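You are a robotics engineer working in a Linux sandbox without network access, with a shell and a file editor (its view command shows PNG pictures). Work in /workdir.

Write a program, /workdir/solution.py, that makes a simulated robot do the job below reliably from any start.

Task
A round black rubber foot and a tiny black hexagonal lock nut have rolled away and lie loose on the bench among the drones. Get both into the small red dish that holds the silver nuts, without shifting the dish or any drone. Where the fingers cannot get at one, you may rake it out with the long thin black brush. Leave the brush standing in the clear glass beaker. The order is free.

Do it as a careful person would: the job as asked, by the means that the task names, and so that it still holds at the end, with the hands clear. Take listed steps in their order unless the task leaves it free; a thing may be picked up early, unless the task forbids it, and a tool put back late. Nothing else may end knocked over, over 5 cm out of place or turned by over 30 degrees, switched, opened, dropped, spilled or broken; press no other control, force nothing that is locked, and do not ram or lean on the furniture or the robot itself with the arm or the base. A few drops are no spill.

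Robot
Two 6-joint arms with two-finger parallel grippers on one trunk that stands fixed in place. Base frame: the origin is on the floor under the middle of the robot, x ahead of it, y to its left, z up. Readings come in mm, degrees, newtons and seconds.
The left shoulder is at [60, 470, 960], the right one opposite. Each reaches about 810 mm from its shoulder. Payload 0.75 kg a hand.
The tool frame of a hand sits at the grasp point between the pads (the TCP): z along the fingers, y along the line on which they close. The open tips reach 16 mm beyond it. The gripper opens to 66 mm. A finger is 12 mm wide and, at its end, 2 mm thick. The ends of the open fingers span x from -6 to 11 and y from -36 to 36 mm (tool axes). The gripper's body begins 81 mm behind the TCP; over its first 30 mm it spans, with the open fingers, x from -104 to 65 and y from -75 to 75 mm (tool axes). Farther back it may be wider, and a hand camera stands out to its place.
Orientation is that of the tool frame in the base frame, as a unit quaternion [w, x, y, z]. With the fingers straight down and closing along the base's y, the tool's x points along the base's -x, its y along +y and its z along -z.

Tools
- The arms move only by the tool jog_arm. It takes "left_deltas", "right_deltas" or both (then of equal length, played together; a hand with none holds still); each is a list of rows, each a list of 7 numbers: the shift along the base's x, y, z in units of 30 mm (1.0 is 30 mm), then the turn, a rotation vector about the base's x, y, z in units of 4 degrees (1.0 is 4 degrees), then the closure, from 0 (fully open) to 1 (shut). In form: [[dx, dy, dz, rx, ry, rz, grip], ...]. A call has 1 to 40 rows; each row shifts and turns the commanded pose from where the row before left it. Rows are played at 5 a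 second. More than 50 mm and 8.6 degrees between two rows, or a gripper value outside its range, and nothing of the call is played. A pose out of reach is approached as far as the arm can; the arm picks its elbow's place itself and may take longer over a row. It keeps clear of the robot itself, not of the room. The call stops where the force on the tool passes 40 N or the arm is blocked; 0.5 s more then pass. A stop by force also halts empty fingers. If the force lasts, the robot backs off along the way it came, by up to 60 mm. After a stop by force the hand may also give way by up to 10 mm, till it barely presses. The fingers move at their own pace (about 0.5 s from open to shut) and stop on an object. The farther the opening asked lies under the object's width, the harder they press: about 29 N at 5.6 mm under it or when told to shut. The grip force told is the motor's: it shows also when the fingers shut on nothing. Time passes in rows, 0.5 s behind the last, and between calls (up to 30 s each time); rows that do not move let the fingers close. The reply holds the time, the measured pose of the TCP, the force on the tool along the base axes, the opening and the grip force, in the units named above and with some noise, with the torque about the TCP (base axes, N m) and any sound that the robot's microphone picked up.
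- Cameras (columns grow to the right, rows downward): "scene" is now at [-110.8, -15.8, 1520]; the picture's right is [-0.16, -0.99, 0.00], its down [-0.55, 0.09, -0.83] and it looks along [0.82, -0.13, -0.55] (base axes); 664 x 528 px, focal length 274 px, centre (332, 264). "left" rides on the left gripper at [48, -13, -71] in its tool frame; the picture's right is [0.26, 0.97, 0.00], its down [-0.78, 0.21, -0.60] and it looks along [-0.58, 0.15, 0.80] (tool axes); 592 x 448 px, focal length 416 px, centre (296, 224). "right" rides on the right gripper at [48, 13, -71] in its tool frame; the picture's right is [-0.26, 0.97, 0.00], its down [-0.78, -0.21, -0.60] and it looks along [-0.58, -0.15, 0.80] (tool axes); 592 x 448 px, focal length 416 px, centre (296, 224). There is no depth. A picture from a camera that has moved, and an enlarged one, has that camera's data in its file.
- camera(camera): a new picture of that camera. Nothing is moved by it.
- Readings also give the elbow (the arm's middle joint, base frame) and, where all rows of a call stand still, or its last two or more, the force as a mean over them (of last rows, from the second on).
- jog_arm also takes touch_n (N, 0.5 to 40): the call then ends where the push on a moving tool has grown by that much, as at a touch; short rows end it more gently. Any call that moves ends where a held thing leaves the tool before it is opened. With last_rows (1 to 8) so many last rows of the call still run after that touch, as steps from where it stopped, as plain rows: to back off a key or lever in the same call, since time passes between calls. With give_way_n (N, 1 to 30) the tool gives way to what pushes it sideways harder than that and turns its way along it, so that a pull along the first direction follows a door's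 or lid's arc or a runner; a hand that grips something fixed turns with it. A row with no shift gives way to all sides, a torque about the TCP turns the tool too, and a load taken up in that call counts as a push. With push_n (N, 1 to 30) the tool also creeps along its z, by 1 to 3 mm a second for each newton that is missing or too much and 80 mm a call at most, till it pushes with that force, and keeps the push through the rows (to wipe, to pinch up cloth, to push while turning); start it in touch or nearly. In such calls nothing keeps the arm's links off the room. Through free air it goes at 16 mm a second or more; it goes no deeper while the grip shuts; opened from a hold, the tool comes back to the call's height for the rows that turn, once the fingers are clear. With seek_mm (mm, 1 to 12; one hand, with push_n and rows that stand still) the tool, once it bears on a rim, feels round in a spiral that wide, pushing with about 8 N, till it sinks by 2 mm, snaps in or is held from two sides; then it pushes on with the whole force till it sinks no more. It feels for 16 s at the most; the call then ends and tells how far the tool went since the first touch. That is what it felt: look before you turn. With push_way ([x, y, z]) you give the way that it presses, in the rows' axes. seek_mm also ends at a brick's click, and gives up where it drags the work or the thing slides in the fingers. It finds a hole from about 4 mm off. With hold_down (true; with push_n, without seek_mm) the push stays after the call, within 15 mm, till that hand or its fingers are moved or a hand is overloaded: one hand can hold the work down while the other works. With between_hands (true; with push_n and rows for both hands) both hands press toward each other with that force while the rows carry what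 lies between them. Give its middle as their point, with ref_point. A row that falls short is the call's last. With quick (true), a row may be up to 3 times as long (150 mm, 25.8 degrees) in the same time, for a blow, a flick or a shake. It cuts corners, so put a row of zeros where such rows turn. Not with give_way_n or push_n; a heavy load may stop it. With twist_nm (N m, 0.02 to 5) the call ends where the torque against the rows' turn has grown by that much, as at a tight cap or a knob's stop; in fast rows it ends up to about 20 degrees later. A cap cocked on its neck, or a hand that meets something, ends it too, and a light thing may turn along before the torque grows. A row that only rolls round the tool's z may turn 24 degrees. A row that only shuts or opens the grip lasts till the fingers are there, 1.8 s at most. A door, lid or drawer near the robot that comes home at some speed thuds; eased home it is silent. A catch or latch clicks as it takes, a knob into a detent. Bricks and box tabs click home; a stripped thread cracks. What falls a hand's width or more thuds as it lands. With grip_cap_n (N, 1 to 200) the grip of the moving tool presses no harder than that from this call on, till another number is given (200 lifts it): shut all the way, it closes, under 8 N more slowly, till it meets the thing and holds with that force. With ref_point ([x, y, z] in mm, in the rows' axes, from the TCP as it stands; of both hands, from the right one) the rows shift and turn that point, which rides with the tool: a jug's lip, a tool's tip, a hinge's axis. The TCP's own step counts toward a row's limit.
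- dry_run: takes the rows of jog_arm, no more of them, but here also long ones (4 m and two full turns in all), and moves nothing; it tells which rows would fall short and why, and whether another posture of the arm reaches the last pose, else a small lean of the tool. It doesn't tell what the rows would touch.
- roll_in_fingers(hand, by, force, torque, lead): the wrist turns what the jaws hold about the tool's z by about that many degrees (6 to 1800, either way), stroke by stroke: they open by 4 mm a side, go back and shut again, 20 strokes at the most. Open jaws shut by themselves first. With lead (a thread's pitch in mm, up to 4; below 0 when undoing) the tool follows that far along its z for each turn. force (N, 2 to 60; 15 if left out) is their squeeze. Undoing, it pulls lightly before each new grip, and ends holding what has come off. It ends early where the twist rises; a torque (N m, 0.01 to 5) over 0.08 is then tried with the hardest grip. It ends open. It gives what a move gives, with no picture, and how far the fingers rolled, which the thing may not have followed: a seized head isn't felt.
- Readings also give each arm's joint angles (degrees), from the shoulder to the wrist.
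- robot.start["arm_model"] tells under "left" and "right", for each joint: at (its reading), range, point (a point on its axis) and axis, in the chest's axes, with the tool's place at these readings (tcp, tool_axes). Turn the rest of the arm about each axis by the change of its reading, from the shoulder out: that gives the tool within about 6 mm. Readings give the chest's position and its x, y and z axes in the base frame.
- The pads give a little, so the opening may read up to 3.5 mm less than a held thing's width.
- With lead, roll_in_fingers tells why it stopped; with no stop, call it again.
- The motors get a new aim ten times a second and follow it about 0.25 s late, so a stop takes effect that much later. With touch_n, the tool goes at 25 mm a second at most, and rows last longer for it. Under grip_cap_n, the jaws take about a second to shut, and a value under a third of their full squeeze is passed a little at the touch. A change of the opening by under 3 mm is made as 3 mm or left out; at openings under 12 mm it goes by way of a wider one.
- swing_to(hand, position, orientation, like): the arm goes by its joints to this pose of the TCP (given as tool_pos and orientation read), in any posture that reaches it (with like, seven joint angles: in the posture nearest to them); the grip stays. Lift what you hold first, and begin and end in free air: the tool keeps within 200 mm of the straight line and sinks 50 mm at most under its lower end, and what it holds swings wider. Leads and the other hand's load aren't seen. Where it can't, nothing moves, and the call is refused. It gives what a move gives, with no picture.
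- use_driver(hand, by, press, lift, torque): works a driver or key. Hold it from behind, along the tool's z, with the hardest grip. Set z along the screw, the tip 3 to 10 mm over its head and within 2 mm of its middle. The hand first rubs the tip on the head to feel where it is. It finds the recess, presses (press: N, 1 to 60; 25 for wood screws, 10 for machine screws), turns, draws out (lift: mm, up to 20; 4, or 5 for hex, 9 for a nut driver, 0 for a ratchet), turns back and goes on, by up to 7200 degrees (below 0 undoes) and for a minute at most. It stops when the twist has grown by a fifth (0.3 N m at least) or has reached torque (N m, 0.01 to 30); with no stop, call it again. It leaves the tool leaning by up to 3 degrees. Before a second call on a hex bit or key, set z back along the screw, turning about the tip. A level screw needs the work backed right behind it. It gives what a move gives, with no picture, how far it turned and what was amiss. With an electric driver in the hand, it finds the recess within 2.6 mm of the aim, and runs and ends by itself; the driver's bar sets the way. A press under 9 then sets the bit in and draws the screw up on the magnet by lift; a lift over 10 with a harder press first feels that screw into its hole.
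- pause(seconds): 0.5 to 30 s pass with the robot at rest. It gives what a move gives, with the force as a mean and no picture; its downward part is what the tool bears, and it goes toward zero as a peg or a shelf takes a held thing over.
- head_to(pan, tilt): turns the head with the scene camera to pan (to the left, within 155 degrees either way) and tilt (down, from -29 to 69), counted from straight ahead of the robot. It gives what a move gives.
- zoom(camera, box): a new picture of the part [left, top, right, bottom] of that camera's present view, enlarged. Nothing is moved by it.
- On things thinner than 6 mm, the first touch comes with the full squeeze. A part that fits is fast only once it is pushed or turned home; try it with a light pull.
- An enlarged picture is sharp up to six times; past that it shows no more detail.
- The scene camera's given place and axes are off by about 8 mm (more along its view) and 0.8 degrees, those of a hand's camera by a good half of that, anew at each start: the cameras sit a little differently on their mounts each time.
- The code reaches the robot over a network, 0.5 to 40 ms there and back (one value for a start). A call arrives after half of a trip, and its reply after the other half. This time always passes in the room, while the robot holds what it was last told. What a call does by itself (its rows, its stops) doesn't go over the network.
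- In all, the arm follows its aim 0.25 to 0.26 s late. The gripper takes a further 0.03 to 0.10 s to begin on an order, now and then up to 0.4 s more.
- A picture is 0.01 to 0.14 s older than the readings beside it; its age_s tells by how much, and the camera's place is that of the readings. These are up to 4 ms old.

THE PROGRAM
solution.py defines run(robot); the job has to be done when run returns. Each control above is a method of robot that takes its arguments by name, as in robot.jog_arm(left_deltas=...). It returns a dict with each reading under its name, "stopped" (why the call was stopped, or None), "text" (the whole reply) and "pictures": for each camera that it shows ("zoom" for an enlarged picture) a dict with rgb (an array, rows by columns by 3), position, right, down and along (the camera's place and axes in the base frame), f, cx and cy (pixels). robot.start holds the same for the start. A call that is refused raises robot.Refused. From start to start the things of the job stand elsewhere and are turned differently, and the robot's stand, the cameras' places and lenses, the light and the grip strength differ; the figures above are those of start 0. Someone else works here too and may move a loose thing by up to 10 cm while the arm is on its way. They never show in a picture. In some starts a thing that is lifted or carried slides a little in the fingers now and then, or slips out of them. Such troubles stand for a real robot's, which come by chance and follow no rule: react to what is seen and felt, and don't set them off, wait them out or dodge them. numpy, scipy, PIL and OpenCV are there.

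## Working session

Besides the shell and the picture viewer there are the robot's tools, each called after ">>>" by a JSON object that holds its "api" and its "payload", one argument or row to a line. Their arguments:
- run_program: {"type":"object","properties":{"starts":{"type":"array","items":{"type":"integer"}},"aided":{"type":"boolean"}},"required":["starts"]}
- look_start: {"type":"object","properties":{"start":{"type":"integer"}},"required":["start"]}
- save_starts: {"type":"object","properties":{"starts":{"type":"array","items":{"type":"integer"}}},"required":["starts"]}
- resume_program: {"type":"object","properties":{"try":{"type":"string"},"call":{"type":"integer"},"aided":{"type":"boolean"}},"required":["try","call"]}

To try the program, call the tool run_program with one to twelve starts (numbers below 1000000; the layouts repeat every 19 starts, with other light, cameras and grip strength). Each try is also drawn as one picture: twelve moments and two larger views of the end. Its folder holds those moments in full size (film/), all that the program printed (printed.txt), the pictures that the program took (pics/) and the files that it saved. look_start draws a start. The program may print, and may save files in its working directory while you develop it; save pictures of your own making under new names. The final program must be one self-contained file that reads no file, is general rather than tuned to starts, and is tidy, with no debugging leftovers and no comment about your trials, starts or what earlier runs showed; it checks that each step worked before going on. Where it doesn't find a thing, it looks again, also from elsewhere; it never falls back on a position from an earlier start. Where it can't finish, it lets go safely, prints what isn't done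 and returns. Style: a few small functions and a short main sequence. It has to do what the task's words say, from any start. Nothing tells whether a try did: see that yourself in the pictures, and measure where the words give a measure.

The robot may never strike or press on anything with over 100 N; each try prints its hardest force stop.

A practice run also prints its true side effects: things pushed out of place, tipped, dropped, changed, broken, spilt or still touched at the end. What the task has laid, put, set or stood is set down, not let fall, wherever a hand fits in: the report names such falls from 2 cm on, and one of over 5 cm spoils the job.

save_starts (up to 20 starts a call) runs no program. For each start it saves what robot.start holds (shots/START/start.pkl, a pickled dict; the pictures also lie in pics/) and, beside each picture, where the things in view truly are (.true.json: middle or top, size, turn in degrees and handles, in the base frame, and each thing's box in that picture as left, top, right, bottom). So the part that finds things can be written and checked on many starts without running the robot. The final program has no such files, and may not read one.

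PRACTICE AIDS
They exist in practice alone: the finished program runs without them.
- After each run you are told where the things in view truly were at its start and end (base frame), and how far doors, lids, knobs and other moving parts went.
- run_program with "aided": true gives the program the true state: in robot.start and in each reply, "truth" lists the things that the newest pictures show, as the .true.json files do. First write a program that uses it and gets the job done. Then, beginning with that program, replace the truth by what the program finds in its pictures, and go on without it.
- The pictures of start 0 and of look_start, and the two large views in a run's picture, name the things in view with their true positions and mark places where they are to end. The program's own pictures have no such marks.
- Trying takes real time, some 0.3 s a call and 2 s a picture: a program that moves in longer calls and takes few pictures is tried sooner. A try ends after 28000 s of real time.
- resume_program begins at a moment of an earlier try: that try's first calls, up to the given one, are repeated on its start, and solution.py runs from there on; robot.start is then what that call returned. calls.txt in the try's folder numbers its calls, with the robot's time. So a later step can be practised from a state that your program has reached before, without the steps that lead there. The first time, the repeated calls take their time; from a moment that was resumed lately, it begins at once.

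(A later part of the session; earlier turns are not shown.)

View /tmp/a.png

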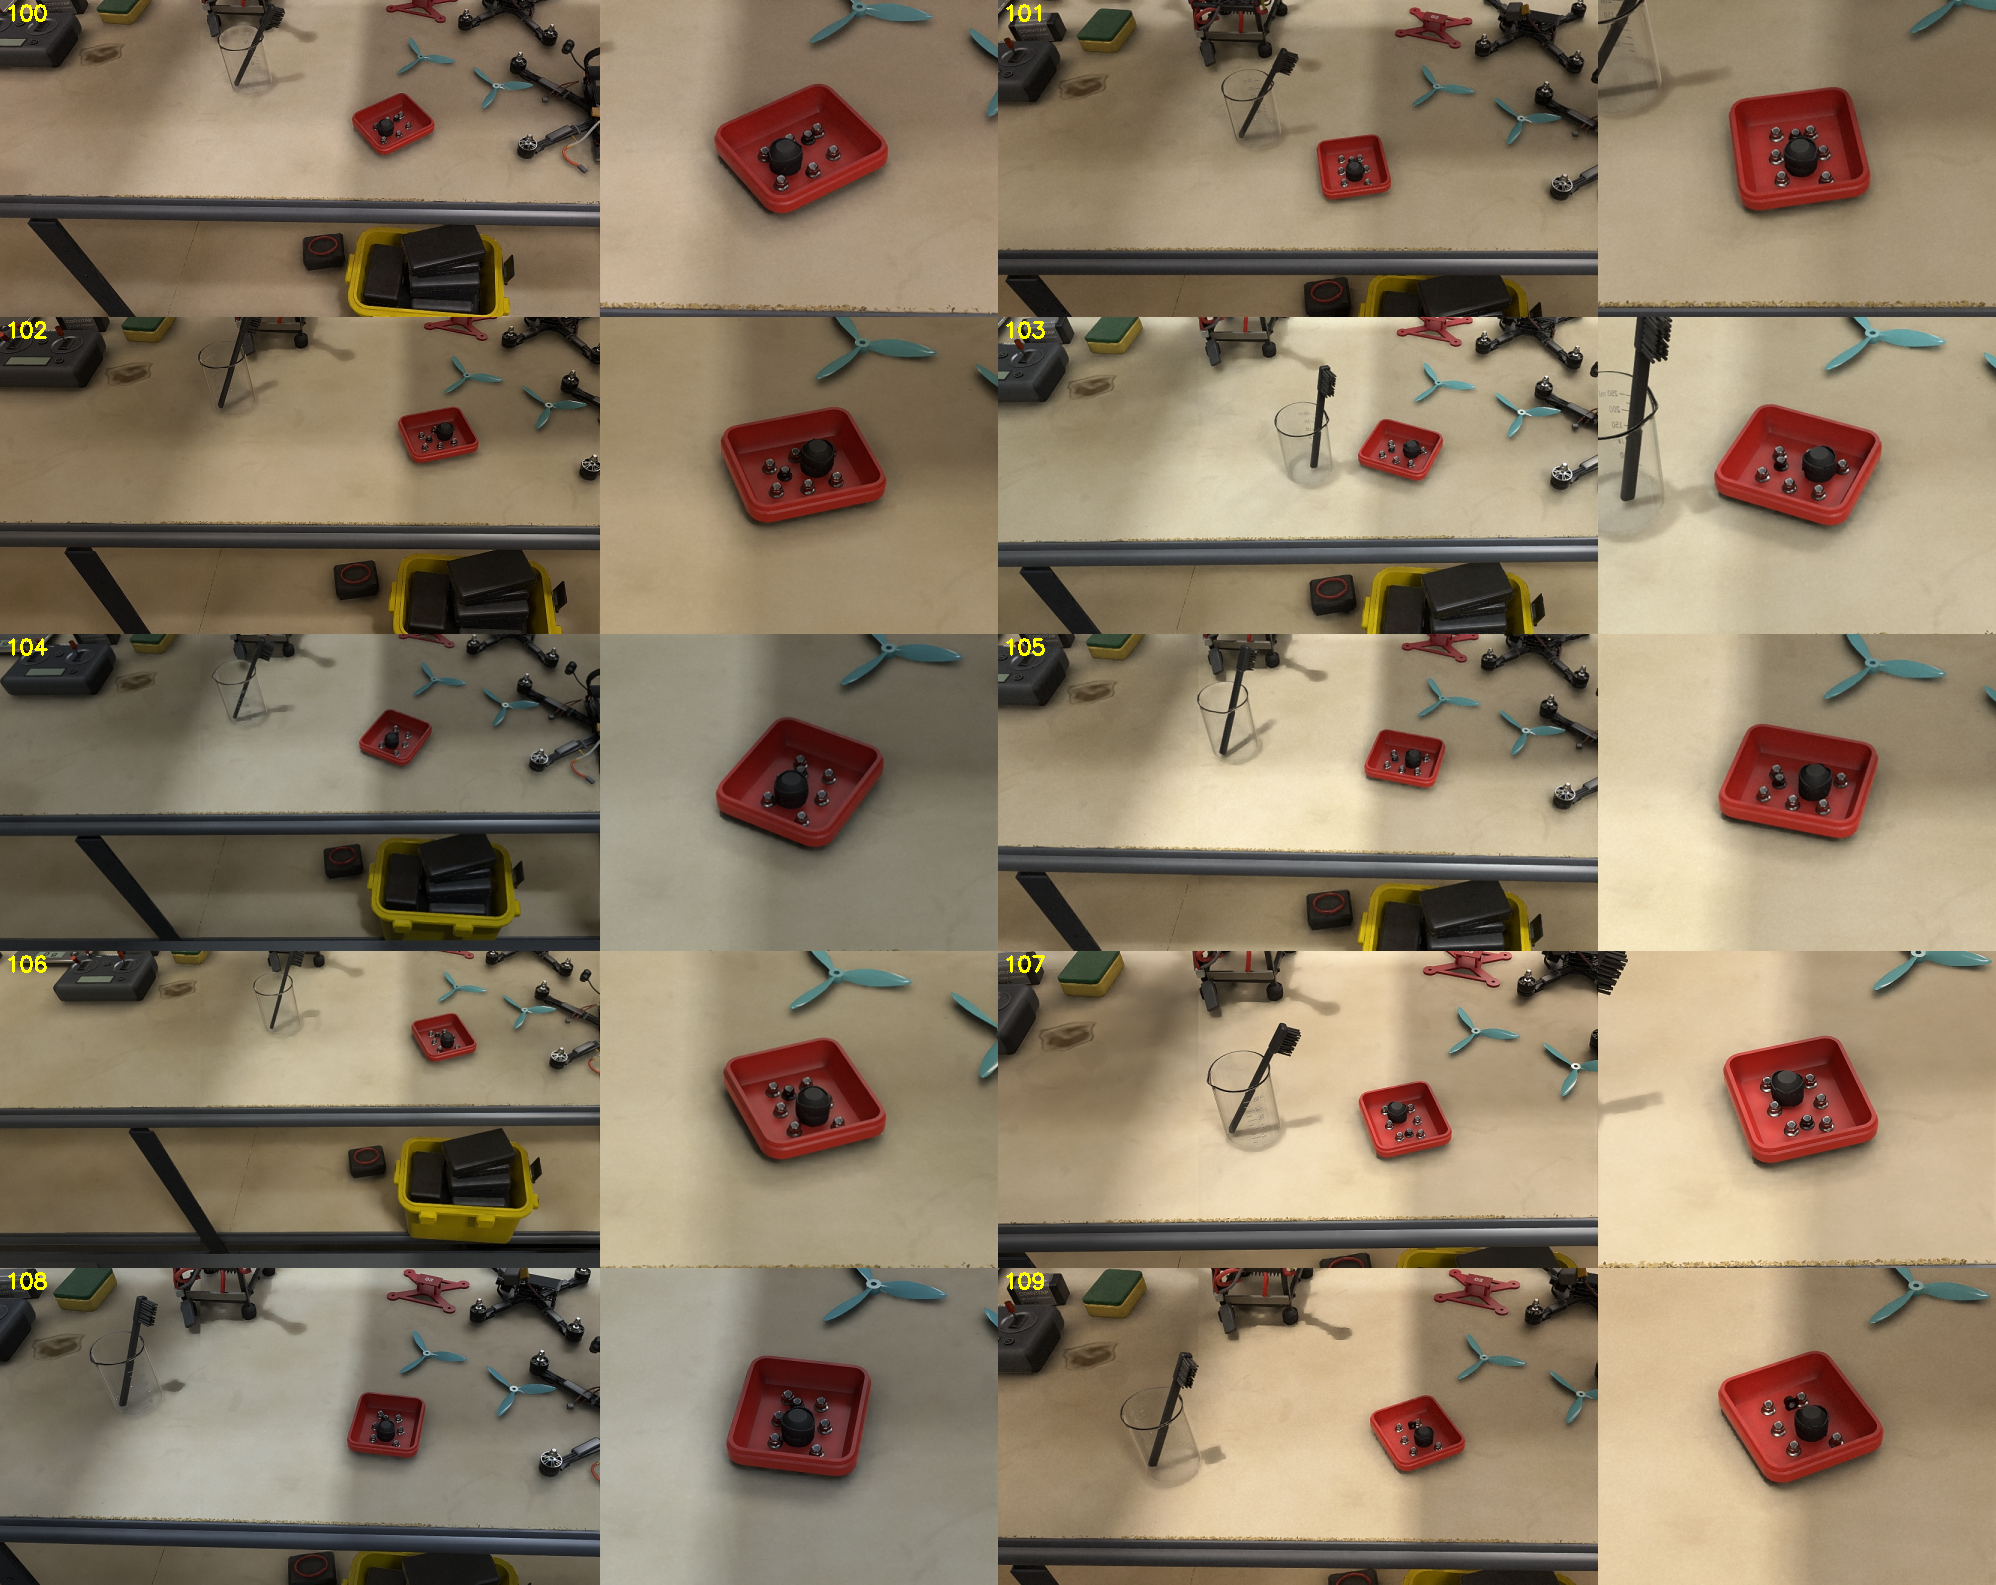

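View /tmp/b.png

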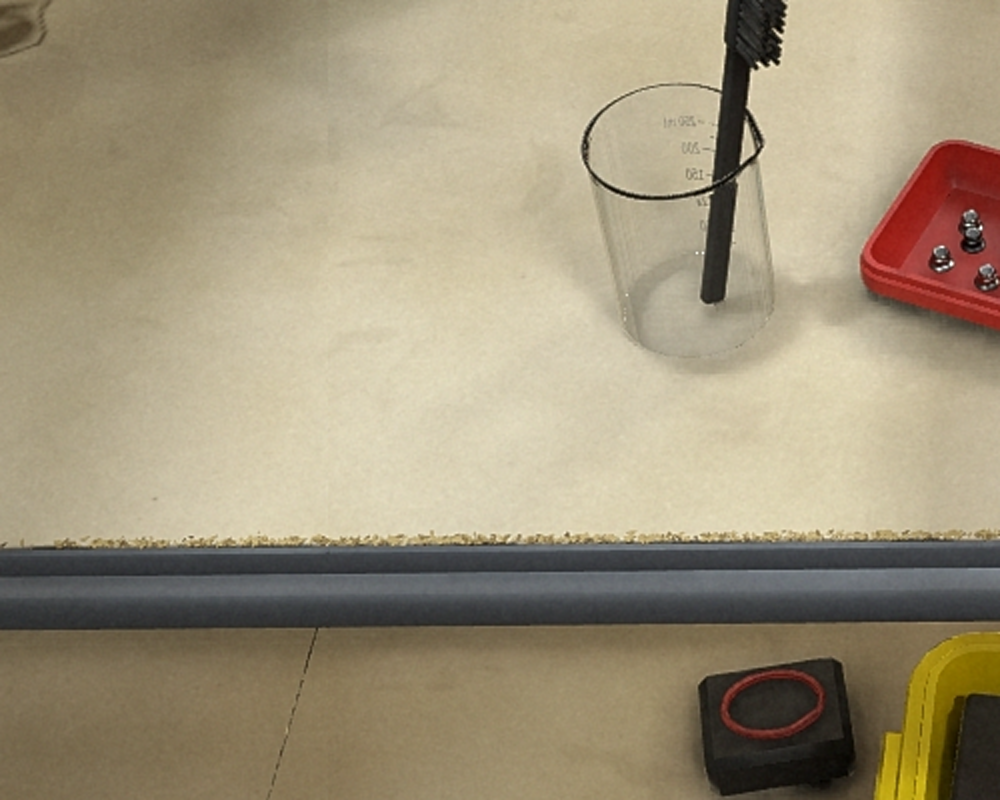

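>>> {"api": "run_program", "payload": {
  "starts": [110,111,112,113,114,115,116,117,118,119,120,121]
}}

```text
start 110: the program ran to its end; ended at 183 s after 145 calls; force stops 0; side effects: none; picture: runs/046_start110/film.png
truly, at the start (base frame, mm): rubber foot middle [372.0, -36.0, 911.0], turned 43.0 degrees; nut dish middle [480.0, -70.0, 911.0], turned -90.0 degrees; lock nut middle [360.0, -263.0, 904.0], turned -70.0 degrees; flux brush middle [347.0, 102.0, 906.0], turned -90.0 degrees; lab beaker middle [556.0, 158.0, 947.0], turned 157.0 degrees; propeller nut middle [391.0, -225.0, 938.0], turned -90.0 degrees; long-range drone motor middle [391.0, -225.0, 920.0], turned to 0.0 degrees (shut 0.0, open 360.0); spare nut middle [461.0, -68.0, 906.0], turned -67.0 degrees; spare nut middle [468.0, -91.0, 906.0], turned -84.0 degrees; spare nut middle [494.0, -94.0, 906.0], turned -55.0 degrees; spare nut middle [497.0, -71.0, 906.0], turned -41.0 degrees; screw-on propeller middle [323.0, -475.0, 1000.0], turned -90.0 degrees; long-range drone middle [484.0, -355.0, 945.0], turned -94.0 degrees; propeller middle [531.0, -191.0, 904.0], turned 157.0 degrees; cargo drone motor middle [329.0, -486.0, 987.0], turned to -0.0 degrees (shut 0.0, open 360.0); calibration key middle [605.0, 613.0, 945.0], slid to -0.0 (shut 0.0, open 2.0)
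truly, at the end (base frame, mm): rubber foot middle [477.0, -55.0, 913.0], turned 25.0 degrees; nut dish middle [480.0, -70.0, 911.0], turned -90.0 degrees; lock nut middle [488.0, -77.0, 906.0], turned -143.0 degrees; flux brush middle [556.0, 141.0, 978.0], turned 120.0 degrees; lab beaker middle [556.0, 158.0, 947.0], turned 157.0 degrees; cargo drone tracking ball middle [361.0, -559.0, 1109.0], turned 178.0 degrees; cargo drone tracking ball middle [361.0, -543.0, 1076.0], turned 178.0 degrees; screw-on propeller middle [323.0, -475.0, 1000.0], turned -90.0 degrees; cargo drone motor middle [329.0, -486.0, 987.0], turned to -0.0 degrees (shut 0.0, open 360.0); long-range drone motor middle [361.0, -468.0, 920.0], turned to 0.0 degrees (shut 0.0, open 360.0); cargo drone middle [439.0, -628.0, 1000.0], turned 178.0 degrees; screw-on propeller middle [535.0, -482.0, 1000.0], turned -90.0 degrees; cargo drone motor middle [541.0, -493.0, 987.0], turned to -0.0 degrees (shut 0.0, open 360.0); propeller nut middle [391.0, -225.0, 938.0], turned -90.0 degrees; long-range drone middle [484.0, -355.0, 945.0], turned -94.0 degrees; long-range drone motor middle [391.0, -225.0, 920.0], turned to 0.0 degrees (shut 0.0, open 360.0)
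truly, parts that move: long-range drone motor turns from 0 (shut) to 360 (open) degrees: 0 at the start, 0 to 0 on the way, 0 at the end; cargo drone motor turns from 0 (shut) to 360 (open) degrees: -0 at the start, -0 to -0 on the way, -0 at the end; calibration key slides from 0 (shut) to 2 (open) mm: -0 at the start, -0 to -0 on the way, -0 at the end; cargo drone motor turns from 0 (shut) to 360 (open) degrees: -0 at the start, -0 to -0 on the way, -0 at the end; long-range drone motor turns from 0 (shut) to 360 (open) degrees: 0 at the start, 0 to 0 on the way, 0 at the end; cargo drone motor turns from 0 (shut) to 360 (open) degrees: -0 at the start, -0 to -0 on the way, -0 at the end; long-range drone motor turns from 0 (shut) to 360 (open) degrees: 0 at the start, 0 to 0 on the way, 0 at the end; long-range drone motor turns from 0 (shut) to 360 (open) degrees: 0 at the start, 0 to 0 on the way, 0 at the end
All done.

start 111: the program ran to its end; ended at 188 s after 152 calls; force stops 0; side effects: none; picture: runs/046_start111/film.png
truly, at the start (base frame, mm): rubber foot middle [404.0, 45.0, 911.0], turned 117.0 degrees; nut dish middle [480.0, -20.0, 911.0], turned -90.0 degrees; flux brush middle [347.0, 152.0, 906.0], turned -90.0 degrees; lab beaker middle [419.0, 135.0, 947.0], turned 99.0 degrees; cargo drone tracking ball middle [362.0, -509.0, 1109.0], turned 178.0 degrees; cargo drone tracking ball middle [361.0, -493.0, 1076.0], turned 178.0 degrees; screw-on propeller middle [323.0, -425.0, 1000.0], turned -90.0 degrees; cargo drone motor middle [329.0, -436.0, 987.0], turned to -0.0 degrees (shut 0.0, open 360.0); propeller nut middle [362.0, -418.0, 938.0], turned -90.0 degrees; cargo drone middle [439.0, -578.0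, 1000.0], turned 178.0 degrees; long-range drone motor middle [362.0, -418.0, 920.0], turned to 0.0 degrees (shut 0.0, open 360.0); screw-on propeller middle [310.0, -720.0, 1000.0], turned -90.0 degrees; screw-on propeller middle [535.0, -432.0, 1000.0], turned -90.0 degrees; cargo drone motor middle [320.0, -713.0, 987.0], turned to -0.0 degrees (shut 0.0, open 360.0); cargo drone motor middle [541.0, -443.0, 987.0], turned to -0.0 degrees (shut 0.0, open 360.0); cargo drone tracking ball middle [567.0, -536.0, 1000.0], turned 178.0 degrees
truly, at the end (base frame, mm): rubber foot middle [477.0, -9.0, 913.0], turned 93.0 degrees; nut dish middle [480.0, -20.0, 911.0], turned -90.0 degrees; lock nut middle [475.0, -27.0, 906.0], turned -157.0 degrees; flux brush middle [425.0, 113.0, 970.0], turned 108.0 degrees; lab beaker middle [420.0, 135.0, 947.0], turned 97.0 degrees; cargo drone tracking ball middle [362.0, -509.0, 1109.0], turned 178.0 degrees; cargo drone tracking ball middle [361.0, -493.0, 1076.0], turned 178.0 degrees; screw-on propeller middle [323.0, -425.0, 1000.0], turned -90.0 degrees; cargo drone motor middle [329.0, -436.0, 987.0], turned to -0.0 degrees (shut 0.0, open 360.0); propeller nut middle [362.0, -418.0, 938.0], turned -90.0 degrees; long-range drone motor middle [362.0, -418.0, 920.0], turned to 0.0 degrees (shut 0.0, open 360.0); cargo drone middle [439.0, -578.0, 1000.0], turned 178.0 degrees; screw-on propeller middle [535.0, -432.0, 1000.0], turned -90.0 degrees; screw-on propeller middle [310.0, -720.0, 1000.0], turned -90.0 degrees; cargo drone motor middle [541.0, -443.0, 987.0], turned to -0.0 degrees (shut 0.0, open 360.0); cargo drone motor middle [320.0, -713.0, 987.0], turned to -0.0 degrees (shut 0.0, open 360.0)
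truly, parts that move: cargo drone motor turns from 0 (shut) to 360 (open) degrees: -0 at the start, -0 to -0 on the way, -0 at the end; long-range drone motor turns from 0 (shut) to 360 (open) degrees: 0 at the start, 0 to 0 on the way, 0 at the end; cargo drone motor turns from 0 (shut) to 360 (open) degrees: -0 at the start, -0 to -0 on the way, -0 at the end; cargo drone motor turns from 0 (shut) to 360 (open) degrees: -0 at the start, -0 to -0 on the way, -0 at the end; long-range drone motor turns from 0 (shut) to 360 (open) degrees: 0 at the start, 0 to 0 on the way, 0 at the end; cargo drone motor turns from 0 (shut) to 360 (open) degrees: -0 at the start, -0 to -0 on the way, -0 at the end; long-range drone motor turns from 0 (shut) to 360 (open) degrees: 0 at the start, 0 to 0 on the way, 0 at the end; long-range drone motor turns from 0 (shut) to 360 (open) degrees: 0 at the start, 0 to 0 on the way, 0 at the end
All done.

start 112: the program ran to its end; ended at 206 s after 165 calls; force stops 0; side effects: none; picture: runs/046_start112/film.png
truly, at the start (base frame, mm): rubber foot middle [324.0, -52.0, 911.0], turned 154.0 degrees; nut dish middle [447.0, 22.0, 911.0], turned 159.0 degrees; lock nut middle [360.0, -263.0, 904.0], turned -70.0 degrees; flux brush middle [347.0, 102.0, 906.0], turned -90.0 degrees; lab beaker middle [398.0, 318.0, 947.0], turned -74.0 degrees; cargo drone tracking ball middle [362.0, -559.0, 1109.0], turned 178.0 degrees; cargo drone tracking ball middle [361.0, -543.0, 1076.0], turned 178.0 degrees; screw-on propeller middle [323.0, -475.0, 1000.0], turned -90.0 degrees; cargo drone motor middle [329.0, -486.0, 987.0], turned to -0.0 degrees (shut 0.0, open 360.0); propeller nut middle [362.0, -468.0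, 938.0], turned -90.0 degrees; long-range drone motor middle [362.0, -468.0, 920.0], turned to 0.0 degrees (shut 0.0, open 360.0); cargo drone middle [439.0, -628.0, 1000.0], turned 178.0 degrees; screw-on propeller middle [535.0, -482.0, 1000.0], turned -90.0 degrees; cargo drone motor middle [541.0, -493.0, 987.0], turned to -0.0 degrees (shut 0.0, open 360.0); long-range drone middle [485.0, -355.0, 945.0], turned -94.0 degrees; cargo drone tracking ball middle [567.0, -586.0, 1000.0], turned 178.0 degrees
truly, at the end (base frame, mm): rubber foot middle [467.0, 18.0, 913.0], turned 168.0 degrees; nut dish middle [447.0, 22.0, 911.0], turned 159.0 degrees; lock nut middle [447.0, 25.0, 906.0], turned 90.0 degrees; flux brush middle [415.0, 299.0, 972.0], turned 149.0 degrees; lab beaker middle [397.0, 318.0, 947.0], turned -74.0 degrees; cargo drone tracking ball middle [362.0, -559.0, 1109.0], turned 178.0 degrees; cargo drone tracking ball middle [361.0, -543.0, 1076.0], turned 178.0 degrees; screw-on propeller middle [323.0, -475.0, 1000.0], turned -90.0 degrees; cargo drone motor middle [329.0, -486.0, 987.0], turned to -0.0 degrees (shut 0.0, open 360.0); propeller nut middle [362.0, -468.0, 938.0], turned -90.0 degrees; long-range drone motor middle [362.0, -468.0, 920.0], turned to 0.0 degrees (shut 0.0, open 360.0); cargo drone middle [439.0, -628.0, 1000.0], turned 178.0 degrees; screw-on propeller middle [535.0, -482.0, 1000.0], turned -90.0 degrees; cargo drone motor middle [541.0, -493.0, 987.0], turned to -0.0 degrees (shut 0.0, open 360.0); propeller nut middle [391.0, -225.0, 938.0], turned -90.0 degrees; long-range drone middle [485.0, -355.0, 945.0], turned -94.0 degrees
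truly, parts that move: cargo drone motor turns from 0 (shut) to 360 (open) degrees: -0 at the start, -0 to -0 on the way, -0 at the end; long-range drone motor turns from 0 (shut) to 360 (open) degrees: 0 at the start, 0 to 0 on the way, 0 at the end; cargo drone motor turns from 0 (shut) to 360 (open) degrees: -0 at the start, -0 to -0 on the way, -0 at the end; long-range drone motor turns from 0 (shut) to 360 (open) degrees: 0 at the start, 0 to 0 on the way, 0 at the end; long-range drone motor turns from 0 (shut) to 360 (open) degrees: 0 at the start, 0 to 0 on the way, 0 at the end; cargo drone motor turns from 0 (shut) to 360 (open) degrees: -0 at the start, -0 to -0 on the way, -0 at the end; long-range drone motor turns from 0 (shut) to 360 (open) degrees: 0 at the start, 0 to 0 on the way, 0 at the end; box clasp turns from 0 (shut) to 120 (open) degrees: 0 at the start, 0 to 0 on the way, 0 at the end
All done.

start 113: the program ran to its end; ended at 194 s after 160 calls; force stops 0; side effects: none; picture: runs/046_start113/film.png
truly, at the start (base frame, mm): rubber foot middle [363.0, -22.0, 911.0], turned 38.0 degrees; nut dish middle [390.0, 81.0, 911.0], turned -89.0 degrees; flux brush middle [297.0, 202.0, 906.0], turned -90.0 degrees; lab beaker middle [418.0, 295.0, 947.0], turned -112.0 degrees; cargo drone tracking ball middle [312.0, -459.0, 1109.0], turned 178.0 degrees; cargo drone tracking ball middle [311.0, -443.0, 1076.0], turned 178.0 degrees; screw-on propeller middle [273.0, -375.0, 1000.0], turned -90.0 degrees; cargo drone motor middle [279.0, -386.0, 987.0], turned to -0.0 degrees (shut 0.0, open 360.0); cargo drone middle [389.0, -528.0, 1000.0], turned 178.0 degrees; screw-on propeller middle [260.0, -670.0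, 1000.0], turned -90.0 degrees; screw-on propeller middle [485.0, -382.0, 1000.0], turned -90.0 degrees; long-range drone motor middle [312.0, -368.0, 920.0], turned to 0.0 degrees (shut 0.0, open 360.0); cargo drone motor middle [270.0, -663.0, 987.0], turned to -0.0 degrees (shut 0.0, open 360.0); cargo drone motor middle [491.0, -393.0, 987.0], turned to -0.0 degrees (shut 0.0, open 360.0); cargo drone tracking ball middle [517.0, -486.0, 1000.0], turned 178.0 degrees; propeller nut middle [502.0, -386.0, 938.0], turned -90.0 degrees
truly, at the end (base frame, mm): rubber foot middle [388.0, 95.0, 913.0], turned -4.0 degrees; nut dish middle [390.0, 81.0, 911.0], turned -89.0 degrees; lock nut middle [390.0, 73.0, 906.0], turned 158.0 degrees; flux brush middle [421.0, 273.0, 977.0], turned 137.0 degrees; lab beaker middle [418.0, 295.0, 947.0], turned -112.0 degrees; cargo drone tracking ball middle [312.0, -459.0, 1109.0], turned 178.0 degrees; cargo drone tracking ball middle [311.0, -443.0, 1076.0], turned 178.0 degrees; screw-on propeller middle [273.0, -375.0, 1000.0], turned -90.0 degrees; cargo drone motor middle [279.0, -386.0, 987.0], turned to -0.0 degrees (shut 0.0, open 360.0); cargo drone middle [389.0, -528.0, 1000.0], turned 178.0 degrees; propeller nut middle [312.0, -368.0, 938.0], turned -90.0 degrees; long-range drone motor middle [312.0, -368.0, 920.0], turned to 0.0 degrees (shut 0.0, open 360.0); screw-on propeller middle [260.0, -670.0, 1000.0], turned -90.0 degrees; screw-on propeller middle [485.0, -382.0, 1000.0], turned -90.0 degrees; cargo drone motor middle [270.0, -663.0, 987.0], turned to -0.0 degrees (shut 0.0, open 360.0); cargo drone motor middle [491.0, -393.0, 987.0], turned to -0.0 degrees (shut 0.0, open 360.0)
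truly, parts that move: cargo drone motor turns from 0 (shut) to 360 (open) degrees: -0 at the start, -0 to -0 on the way, -0 at the end; long-range drone motor turns from 0 (shut) to 360 (open) degrees: 0 at the start, 0 to 0 on the way, 0 at the end; cargo drone motor turns from 0 (shut) to 360 (open) degrees: -0 at the start, -0 to -0 on the way, -0 at the end; cargo drone motor turns from 0 (shut) to 360 (open) degrees: -0 at the start, -0 to -0 on the way, -0 at the end; long-range drone motor turns from 0 (shut) to 360 (open) degrees: 0 at the start, 0 to 0 on the way, 0 at the end; long-range drone motor turns from 0 (shut) to 360 (open) degrees: 0 at the start, 0 to 0 on the way, 0 at the end; long-range drone motor turns from 0 (shut) to 360 (open) degrees: 0 at the start, 0 to 0 on the way, 0 at the end; cargo drone motor turns from 0 (shut) to 360 (open) degrees: -0 at the start, -0 to -0 on the way, -0 at the end
All done.

start 114: the program ran to its end; ended at 249 s after 198 calls; force stops 0; side effects: none; picture: runs/046_start114/film.png
truly, at the start (base frame, mm): rubber foot middle [480.0, -165.0, 911.0], turned -97.0 degrees; nut dish middle [513.0, -24.0, 911.0], turned 171.0 degrees; lock nut middle [410.0, -263.0, 904.0], turned -70.0 degrees; flux brush middle [397.0, 102.0, 906.0], turned -90.0 degrees; lab beaker middle [582.0, 111.0, 947.0], turned -136.0 degrees; propeller nut middle [441.0, -225.0, 938.0], turned -90.0 degrees; long-range drone motor middle [441.0, -225.0, 920.0], turned to 0.0 degrees (shut 0.0, open 360.0); spare nut middle [487.0, -34.0, 906.0], turned -154.0 degrees; spare nut middle [494.0, -9.0, 906.0], turned 177.0 degrees; spare nut middle [510.0, -41.0, 906.0], turned -140.0 degrees; spare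 nut middle [518.0, -6.0, 906.0], turned -166.0 degrees; spare nut middle [533.0, -43.0, 906.0], turned -174.0 degrees; spare nut middle [544.0, -12.0, 906.0], turned -170.0 degrees; screw-on propeller middle [373.0, -475.0, 1000.0], turned -90.0 degrees; cargo drone motor middle [379.0, -486.0, 987.0], turned to -0.0 degrees (shut 0.0, open 360.0); long-range drone middle [534.0, -355.0, 945.0], turned -94.0 degrees
truly, at the end (base frame, mm): rubber foot middle [522.0, -24.0, 913.0], turned -89.0 degrees; nut dish middle [513.0, -24.0, 911.0], turned 171.0 degrees; lock nut middle [503.0, -50.0, 906.0], turned -87.0 degrees; flux brush middle [590.0, 88.0, 971.0], turned 110.0 degrees; lab beaker middle [582.0, 111.0, 947.0], turned -136.0 degrees; cargo drone tracking ball middle [411.0, -559.0, 1109.0], turned 178.0 degrees; cargo drone tracking ball middle [411.0, -543.0, 1076.0], turned 178.0 degrees; screw-on propeller middle [373.0, -475.0, 1000.0], turned -90.0 degrees; cargo drone motor middle [379.0, -486.0, 987.0], turned to -0.0 degrees (shut 0.0, open 360.0); propeller nut middle [412.0, -471.0, 938.0], turned -89.0 degrees; long-range drone motor middle [412.0, -471.0, 920.0], turned to -0.0 degrees (shut 0.0, open 360.0); cargo drone middle [489.0, -628.0, 1000.0], turned 178.0 degrees; propeller nut middle [440.0, -227.0, 938.0], turned -62.0 degrees; screw-on propeller middle [585.0, -482.0, 1000.0], turned -90.0 degrees; long-range drone motor middle [440.0, -227.0, 920.0], turned to 27.0 degrees (shut 0.0, open 360.0); cargo drone motor middle [591.0, -493.0, 987.0], turned to -0.0 degrees (shut 0.0, open 360.0)
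truly, parts that move: long-range drone motor turns from 0 (shut) to 360 (open) degrees: 0 at the start, 0 to 0 on the way, 0 at the end; cargo drone motor turns from 0 (shut) to 360 (open) degrees: -0 at the start, -0 to -0 on the way, -0 at the end; cargo drone motor turns from 0 (shut) to 360 (open) degrees: -0 at the start, -0 to -0 on the way, -0 at the end; long-range drone motor turns from 0 (shut) to 360 (open) degrees: 0 at the start, 0 to 0 on the way, 0 at the end; cargo drone motor turns from 0 (shut) to 360 (open) degrees: -0 at the start, -0 to -0 on the way, -0 at the end; long-range drone motor turns from 0 (shut) to 360 (open) degrees: 0 at the start, 0 to 7.8 on the way, 7.8 at the end; long-range drone motor turns from 0 (shut) to 360 (open) degrees: 0 at the start, 0 to 0 on the way, 0 at the end; long-range drone motor turns from 0 (shut) to 360 (open) degrees: 26.9 at the start, 26.9 to 27 on the way, 27 at the end
Trouble: stopped in row 12 (right hand): the held thing left the tool; the commanded pose is now the measured one
Trouble: stopped in row 6 (right hand): the held thing left the tool; the commanded pose is now the measured one
All done.

start 115: the program ran to its end; ended at 196 s after 158 calls; force stops 0; side effects: none; picture: runs/046_start115/film.png
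truly, at the start (base frame, mm): rubber foot middle [453.0, -201.0, 911.0], turned 180.0 degrees; nut dish middle [494.0, -38.0, 911.0], turned -73.0 degrees; flux brush middle [397.0, 52.0, 906.0], turned -90.0 degrees; lab beaker middle [624.0, 220.0, 947.0], turned 159.0 degrees; propeller nut middle [441.0, -275.0, 938.0], turned -90.0 degrees; long-range drone motor middle [441.0, -275.0, 920.0], turned to 0.0 degrees (shut 0.0, open 360.0); spare nut middle [476.0, -42.0, 906.0], turned -50.0 degrees; spare nut middle [488.0, -62.0, 906.0], turned -67.0 degrees; spare nut middle [470.0, -16.0, 906.0], turned -54.0 degrees; spare nut middle [514.0, -57.0, 906.0], turned -38.0 degrees; spare nut middle [510.0, -34.0, 906.0], turned -24.0 degrees; spare nut middle [502.0, -12.0, 906.0], turned -58.0 degrees; calibration key middle [655.0, 563.0, 945.0], slid to -0.0 (shut 0.0, open 2.0)
truly, at the end (base frame, mm): rubber foot middle [487.0, -15.0, 913.0], turned -174.0 degrees; nut dish middle [494.0, -38.0, 911.0], turned -73.0 degrees; lock nut middle [495.0, -34.0, 906.0], turned -30.0 degrees; flux brush middle [629.0, 198.0, 971.0], turned 109.0 degrees; lab beaker middle [624.0, 220.0, 947.0], turned 158.0 degrees; cargo drone tracking ball middle [411.0, -609.0, 1109.0], turned 178.0 degrees; cargo drone tracking ball middle [411.0, -593.0, 1076.0], turned 178.0 degrees; screw-on propeller middle [373.0, -525.0, 1000.0], turned -90.0 degrees; cargo drone motor middle [379.0, -536.0, 987.0], turned to -0.0 degrees (shut 0.0, open 360.0); propeller nut middle [411.0, -518.0, 938.0], turned -90.0 degrees; long-range drone motor middle [411.0, -518.0, 920.0], turned to 0.0 degrees (shut 0.0, open 360.0); propeller nut middle [441.0, -275.0, 938.0], turned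 -90.0 degrees; long-range drone motor middle [441.0, -275.0, 920.0], turned to 0.0 degrees (shut 0.0, open 360.0); long-range drone middle [534.0, -405.0, 945.0], turned -94.0 degrees; screw-on propeller middle [585.0, -532.0, 1000.0], turned -90.0 degrees; cargo drone middle [489.0, -678.0, 1000.0], turned 178.0 degrees
truly, parts that move: long-range drone motor turns from 0 (shut) to 360 (open) degrees: 0 at the start, 0 to 0 on the way, 0 at the end; calibration key slides from 0 (shut) to 2 (open) mm: -0 at the start, -0 to -0 on the way, -0 at the end; cargo drone motor turns from 0 (shut) to 360 (open) degrees: -0 at the start, -0 to -0 on the way, -0 at the end; long-range drone motor turns from 0 (shut) to 360 (open) degrees: 0 at the start, 0 to 0 on the way, 0 at the end; long-range drone motor turns from 0 (shut) to 360 (open) degrees: 0 at the start, 0 to 0 on the way, 0 at the end; cargo drone motor turns from 0 (shut) to 360 (open) degrees: -0 at the start, -0 to -0 on the way, -0 at the end; cargo drone motor turns from 0 (shut) to 360 (open) degrees: -0 at the start, -0 to -0 on the way, -0 at the end; long-range drone motor turns from 0 (shut) to 360 (open) degrees: 0 at the start, 0 to 0 on the way, 0 at the end
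All done.

start 116: the program ran to its end; ended at 219 s after 185 calls; force stops 0; side effects: none; picture: runs/046_start116/film.png
truly, at the start (base frame, mm): rubber foot middle [389.0, -117.0, 911.0], turned -82.0 degrees; nut dish middle [480.0, -120.0, 911.0], turned -90.0 degrees; lock nut middle [360.0, -313.0, 904.0], turned -70.0 degrees; flux brush middle [347.0, 52.0, 906.0], turned -90.0 degrees; lab beaker middle [434.0, 258.0, 947.0], turned 36.0 degrees; propeller nut middle [391.0, -275.0, 938.0], turned -90.0 degrees; long-range drone motor middle [391.0, -275.0, 920.0], turned to 0.0 degrees (shut 0.0, open 360.0); spare nut middle [468.0, -141.0, 906.0], turned -84.0 degrees; spare nut middle [461.0, -118.0, 906.0], turned -67.0 degrees; spare nut middle [463.0, -92.0, 906.0], turned -71.0 degrees; spare nut middle [494.0, -144.0, 906.0], turned -55.0 degrees; spare nut middle [497.0, -121.0, 906.0], turned -41.0 degrees; spare nut middle [496.0, -98.0, 906.0], turned -75.0 degrees; screw-on propeller middle [323.0, -525.0, 1000.0], turned -90.0 degrees; long-range drone middle [485.0, -405.0, 945.0], turned -94.0 degrees; propeller middle [532.0, -241.0, 904.0], turned 157.0 degrees
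truly, at the end (base frame, mm): rubber foot middle [509.0, -150.0, 916.0], turned -77.0 degrees; nut dish middle [480.0, -120.0, 911.0], turned -90.0 degrees; flux brush middle [446.0, 237.0, 972.0], turned 122.0 degrees; lab beaker middle [434.0, 258.0, 947.0], turned 36.0 degrees; cargo drone tracking ball middle [362.0, -609.0, 1109.0], turned 178.0 degrees; cargo drone tracking ball middle [361.0, -593.0, 1076.0], turned 178.0 degrees; screw-on propeller middle [323.0, -525.0, 1000.0], turned -90.0 degrees; cargo drone motor middle [329.0, -536.0, 987.0], turned to -0.0 degrees (shut 0.0, open 360.0); propeller nut middle [362.0, -518.0, 938.0], turned -90.0 degrees; long-range drone motor middle [362.0, -518.0, 920.0], turned to 0.0 degrees (shut 0.0, open 360.0); propeller nut middle [391.0, -275.0, 938.0], turned -90.0 degrees; long-range drone motor middle [391.0, -275.0, 920.0], turned to 0.0 degrees (shut 0.0, open 360.0); long-range drone middle [485.0, -405.0, 945.0], turned -94.0 degrees; screw-on propeller middle [535.0, -532.0, 1000.0], turned -90.0 degrees; cargo drone motor middle [541.0, -543.0, 987.0], turned to -0.0 degrees (shut 0.0, open 360.0); cargo drone middle [439.0, -678.0, 1000.0], turned 178.0 degrees
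truly, parts that move: long-range drone motor turns from 0 (shut) to 360 (open) degrees: 0 at the start, 0 to 0 on the way, 0 at the end; cargo drone motor turns from 0 (shut) to 360 (open) degrees: -0 at the start, -0 to -0 on the way, -0 at the end; long-range drone motor turns from 0 (shut) to 360 (open) degrees: 0 at the start, 0 to 0 on the way, 0 at the end; long-range drone motor turns from 0 (shut) to 360 (open) degrees: 0 at the start, 0 to 0 on the way, 0 at the end; cargo drone motor turns from 0 (shut) to 360 (open) degrees: -0 at the start, -0 to -0 on the way, -0 at the end; long-range drone motor turns from 0 (shut) to 360 (open) degrees: 0 at the start, 0 to 0 on the way, 0 at the end; cargo drone motor turns from 0 (shut) to 360 (open) degrees: -0 at the start, -0 to -0 on the way, -0 at the end; long-range drone motor turns from 0 (shut) to 360 (open) degrees: 0 at the start, 0 to 0 on the way, 0 at the end
Trouble: the lock nut is no longer before the fingers
All done.

start 117: the program ran to its end; ended at 190 s after 155 calls; force stops 0; side effects: none; picture: runs/046_start117/film.png
truly, at the start (base frame, mm): rubber foot middle [320.0, 4.0, 911.0], turned 52.0 degrees; nut dish middle [449.0, 69.0, 911.0], turned -46.0 degrees; flux brush middle [347.0, 152.0, 906.0], turned -90.0 degrees; lab beaker middle [434.0, 396.0, 947.0], turned -10.0 degrees; cargo drone tracking ball middle [362.0, -509.0, 1109.0], turned 178.0 degrees; cargo drone tracking ball middle [361.0, -493.0, 1076.0], turned 178.0 degrees; screw-on propeller middle [323.0, -425.0, 1000.0], turned -90.0 degrees; cargo drone motor middle [329.0, -436.0, 987.0], turned to -0.0 degrees (shut 0.0, open 360.0); propeller nut middle [362.0, -418.0, 938.0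], turned -90.0 degrees; cargo drone middle [439.0, -578.0, 1000.0], turned 178.0 degrees; long-range drone motor middle [362.0, -418.0, 920.0], turned to 0.0 degrees (shut 0.0, open 360.0); screw-on propeller middle [535.0, -432.0, 1000.0], turned -90.0 degrees; screw-on propeller middle [310.0, -720.0, 1000.0], turned -90.0 degrees; cargo drone motor middle [541.0, -443.0, 987.0], turned to -0.0 degrees (shut 0.0, open 360.0); cargo drone tracking ball middle [567.0, -536.0, 1000.0], turned 178.0 degrees; propeller nut middle [552.0, -436.0, 938.0], turned -90.0 degrees
truly, at the end (base frame, mm): rubber foot middle [440.0, 78.0, 913.0], turned 56.0 degrees; nut dish middle [449.0, 69.0, 911.0], turned -46.0 degrees; lock nut middle [414.0, 56.0, 906.0], turned -161.0 degrees; flux brush middle [448.0, 376.0, 971.0], turned 124.0 degrees; lab beaker middle [434.0, 396.0, 947.0], turned -10.0 degrees; cargo drone tracking ball middle [362.0, -509.0, 1109.0], turned 178.0 degrees; cargo drone tracking ball middle [361.0, -493.0, 1076.0], turned 178.0 degrees; screw-on propeller middle [323.0, -425.0, 1000.0], turned -90.0 degrees; cargo drone motor middle [329.0, -436.0, 987.0], turned to -0.0 degrees (shut 0.0, open 360.0); long-range drone motor middle [362.0, -418.0, 920.0], turned to 0.0 degrees (shut 0.0, open 360.0); cargo drone middle [439.0, -578.0, 1000.0], turned 178.0 degrees; screw-on propeller middle [535.0, -432.0, 1000.0], turned -90.0 degrees; screw-on propeller middle [310.0, -720.0, 1000.0], turned -90.0 degrees; cargo drone motor middle [541.0, -443.0, 987.0], turned to -0.0 degrees (shut 0.0, open 360.0); cargo drone motor middle [320.0, -713.0, 987.0], turned to -0.0 degrees (shut 0.0, open 360.0); cargo drone tracking ball middle [567.0, -536.0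, 1000.0], turned 178.0 degrees
truly, parts that move: cargo drone motor turns from 0 (shut) to 360 (open) degrees: -0 at the start, -0 to -0 on the way, -0 at the end; long-range drone motor turns from 0 (shut) to 360 (open) degrees: 0 at the start, 0 to 0 on the way, 0 at the end; cargo drone motor turns from 0 (shut) to 360 (open) degrees: -0 at the start, -0 to -0 on the way, -0 at the end; cargo drone motor turns from 0 (shut) to 360 (open) degrees: -0 at the start, -0 to -0 on the way, -0 at the end; long-range drone motor turns from 0 (shut) to 360 (open) degrees: 0 at the start, 0 to 0 on the way, 0 at the end; long-range drone motor turns from 0 (shut) to 360 (open) degrees: 0 at the start, 0 to 0 on the way, 0 at the end; long-range drone motor turns from 0 (shut) to 360 (open) degrees: 0 at the start, 0 to 0 on the way, 0 at the end; cargo drone motor turns from 0 (shut) to 360 (open) degrees: -0 at the start, -0 to -0 on the way, -0 at the end
Trouble: stopped in row 4 (right hand): the held thing left the tool; the commanded pose is now the measured one
All done.

start 118: the program ran to its end; ended at 182 s after 152 calls; force stops 0; side effects: none; picture: runs/046_start118/film.png
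truly, at the start (base frame, mm): rubber foot middle [360.0, -198.0, 911.0], turned -88.0 degrees; nut dish middle [449.0, -89.0, 911.0], turned -87.0 degrees; lock nut middle [360.0, -313.0, 904.0], turned -70.0 degrees; flux brush middle [347.0, 52.0, 906.0], turned -90.0 degrees; lab beaker middle [544.0, 247.0, 947.0], turned 71.0 degrees; propeller nut middle [391.0, -275.0, 938.0], turned -90.0 degrees; long-range drone motor middle [391.0, -275.0, 920.0], turned to 0.0 degrees (shut 0.0, open 360.0); spare nut middle [430.0, -88.0, 906.0], turned -63.0 degrees; spare nut middle [438.0, -111.0, 906.0], turned -80.0 degrees; spare nut middle [431.0, -62.0, 906.0], turned -68.0 degrees; spare nut middle [464.0, -112.0, 906.0], turned -51.0 degrees; spare nut middle [466.0, -89.0, 906.0], turned -38.0 degrees; spare nut middle [463.0, -66.0, 906.0], turned -71.0 degrees; calibration key middle [605.0, 563.0, 945.0], slid to -0.0 (shut 0.0, open 2.0); propeller middle [531.0, -241.0, 904.0], turned 157.0 degrees; pitch stick middle [653.0, 571.0, 969.0], turned to 0.0 degrees (shut 0.0, open 24.0)
truly, at the end (base frame, mm): rubber foot middle [448.0, -79.0, 913.0], turned -111.0 degrees; nut dish middle [449.0, -89.0, 911.0], turned -87.0 degrees; lock nut middle [454.0, -106.0, 906.0], turned 43.0 degrees; flux brush middle [564.0, 235.0, 971.0], turned 147.0 degrees; lab beaker middle [544.0, 247.0, 947.0], turned 71.0 degrees; cargo drone tracking ball middle [361.0, -609.0, 1109.0], turned 178.0 degrees; cargo drone tracking ball middle [361.0, -593.0, 1076.0], turned 178.0 degrees; screw-on propeller middle [323.0, -525.0, 1000.0], turned -90.0 degrees; cargo drone motor middle [329.0, -536.0, 987.0], turned to -0.0 degrees (shut 0.0, open 360.0); propeller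 nut middle [361.0, -518.0, 938.0], turned -90.0 degrees; long-range drone motor middle [361.0, -518.0, 920.0], turned to 0.0 degrees (shut 0.0, open 360.0); propeller nut middle [391.0, -275.0, 938.0], turned -90.0 degrees; long-range drone motor middle [391.0, -275.0, 920.0], turned to 0.0 degrees (shut 0.0, open 360.0); screw-on propeller middle [535.0, -532.0, 1000.0], turned -90.0 degrees; long-range drone middle [484.0, -405.0, 945.0], turned -94.0 degrees; cargo drone motor middle [541.0, -543.0, 987.0], turned to -0.0 degrees (shut 0.0, open 360.0)
truly, parts that move: long-range drone motor turns from 0 (shut) to 360 (open) degrees: 0 at the start, 0 to 0 on the way, 0 at the end; calibration key slides from 0 (shut) to 2 (open) mm: -0 at the start, -0 to -0 on the way, -0 at the end; pitch stick turns from 0 (shut) to 24 (open) degrees: 0 at the start, 0 to 0 on the way, 0 at the end; cargo drone motor turns from 0 (shut) to 360 (open) degrees: -0 at the start, -0 to -0 on the way, -0 at the end; long-range drone motor turns from 0 (shut) to 360 (open) degrees: 0 at the start, 0 to 0 on the way, 0 at the end; long-range drone motor turns from 0 (shut) to 360 (open) degrees: 0 at the start, 0 to 0 on the way, 0 at the end; cargo drone motor turns from 0 (shut) to 360 (open) degrees: -0 at the start, -0 to -0 on the way, -0 at the end; long-range drone motor turns from 0 (shut) to 360 (open) degrees: 0 at the start, 0 to 0 on the way, 0 at the end
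All done.

start 119: the program ran to its end; ended at 216 s after 171 calls; force stops 0; side effects: none; picture: runs/046_start119/film.png
truly, at the start (base frame, mm): rubber foot middle [383.0, -51.0, 911.0], turned -35.0 degrees; nut dish middle [494.0, 27.0, 911.0], turned -55.0 degrees; flux brush middle [397.0, 152.0, 906.0], turned -90.0 degrees; lab beaker middle [604.0, 274.0, 947.0], turned 91.0 degrees; cargo drone tracking ball middle [412.0, -509.0, 1109.0], turned 178.0 degrees; cargo drone tracking ball middle [411.0, -493.0, 1076.0], turned 178.0 degrees; screw-on propeller middle [373.0, -425.0, 1000.0], turned -90.0 degrees; cargo drone motor middle [379.0, -436.0, 987.0], turned to -0.0 degrees (shut 0.0, open 360.0); long-range drone motor middle [412.0, -418.0, 920.0], turned to 0.0 degrees (shut 0.0, open 360.0); cargo drone middle [489.0, -578.0, 1000.0], turned 178.0 degrees; screw-on propeller middle [360.0, -720.0, 1000.0], turned -90.0 degrees; cargo drone motor middle [370.0, -713.0, 987.0], turned to -0.0 degrees (shut 0.0, open 360.0); screw-on propeller middle [585.0, -432.0, 1000.0], turned -90.0 degrees; cargo drone motor middle [591.0, -443.0, 987.0], turned to -0.0 degrees (shut 0.0, open 360.0); spare nut middle [464.0, 41.0, 906.0], turned -36.0 degrees; cargo drone tracking ball middle [617.0, -536.0, 1000.0], turned 178.0 degrees
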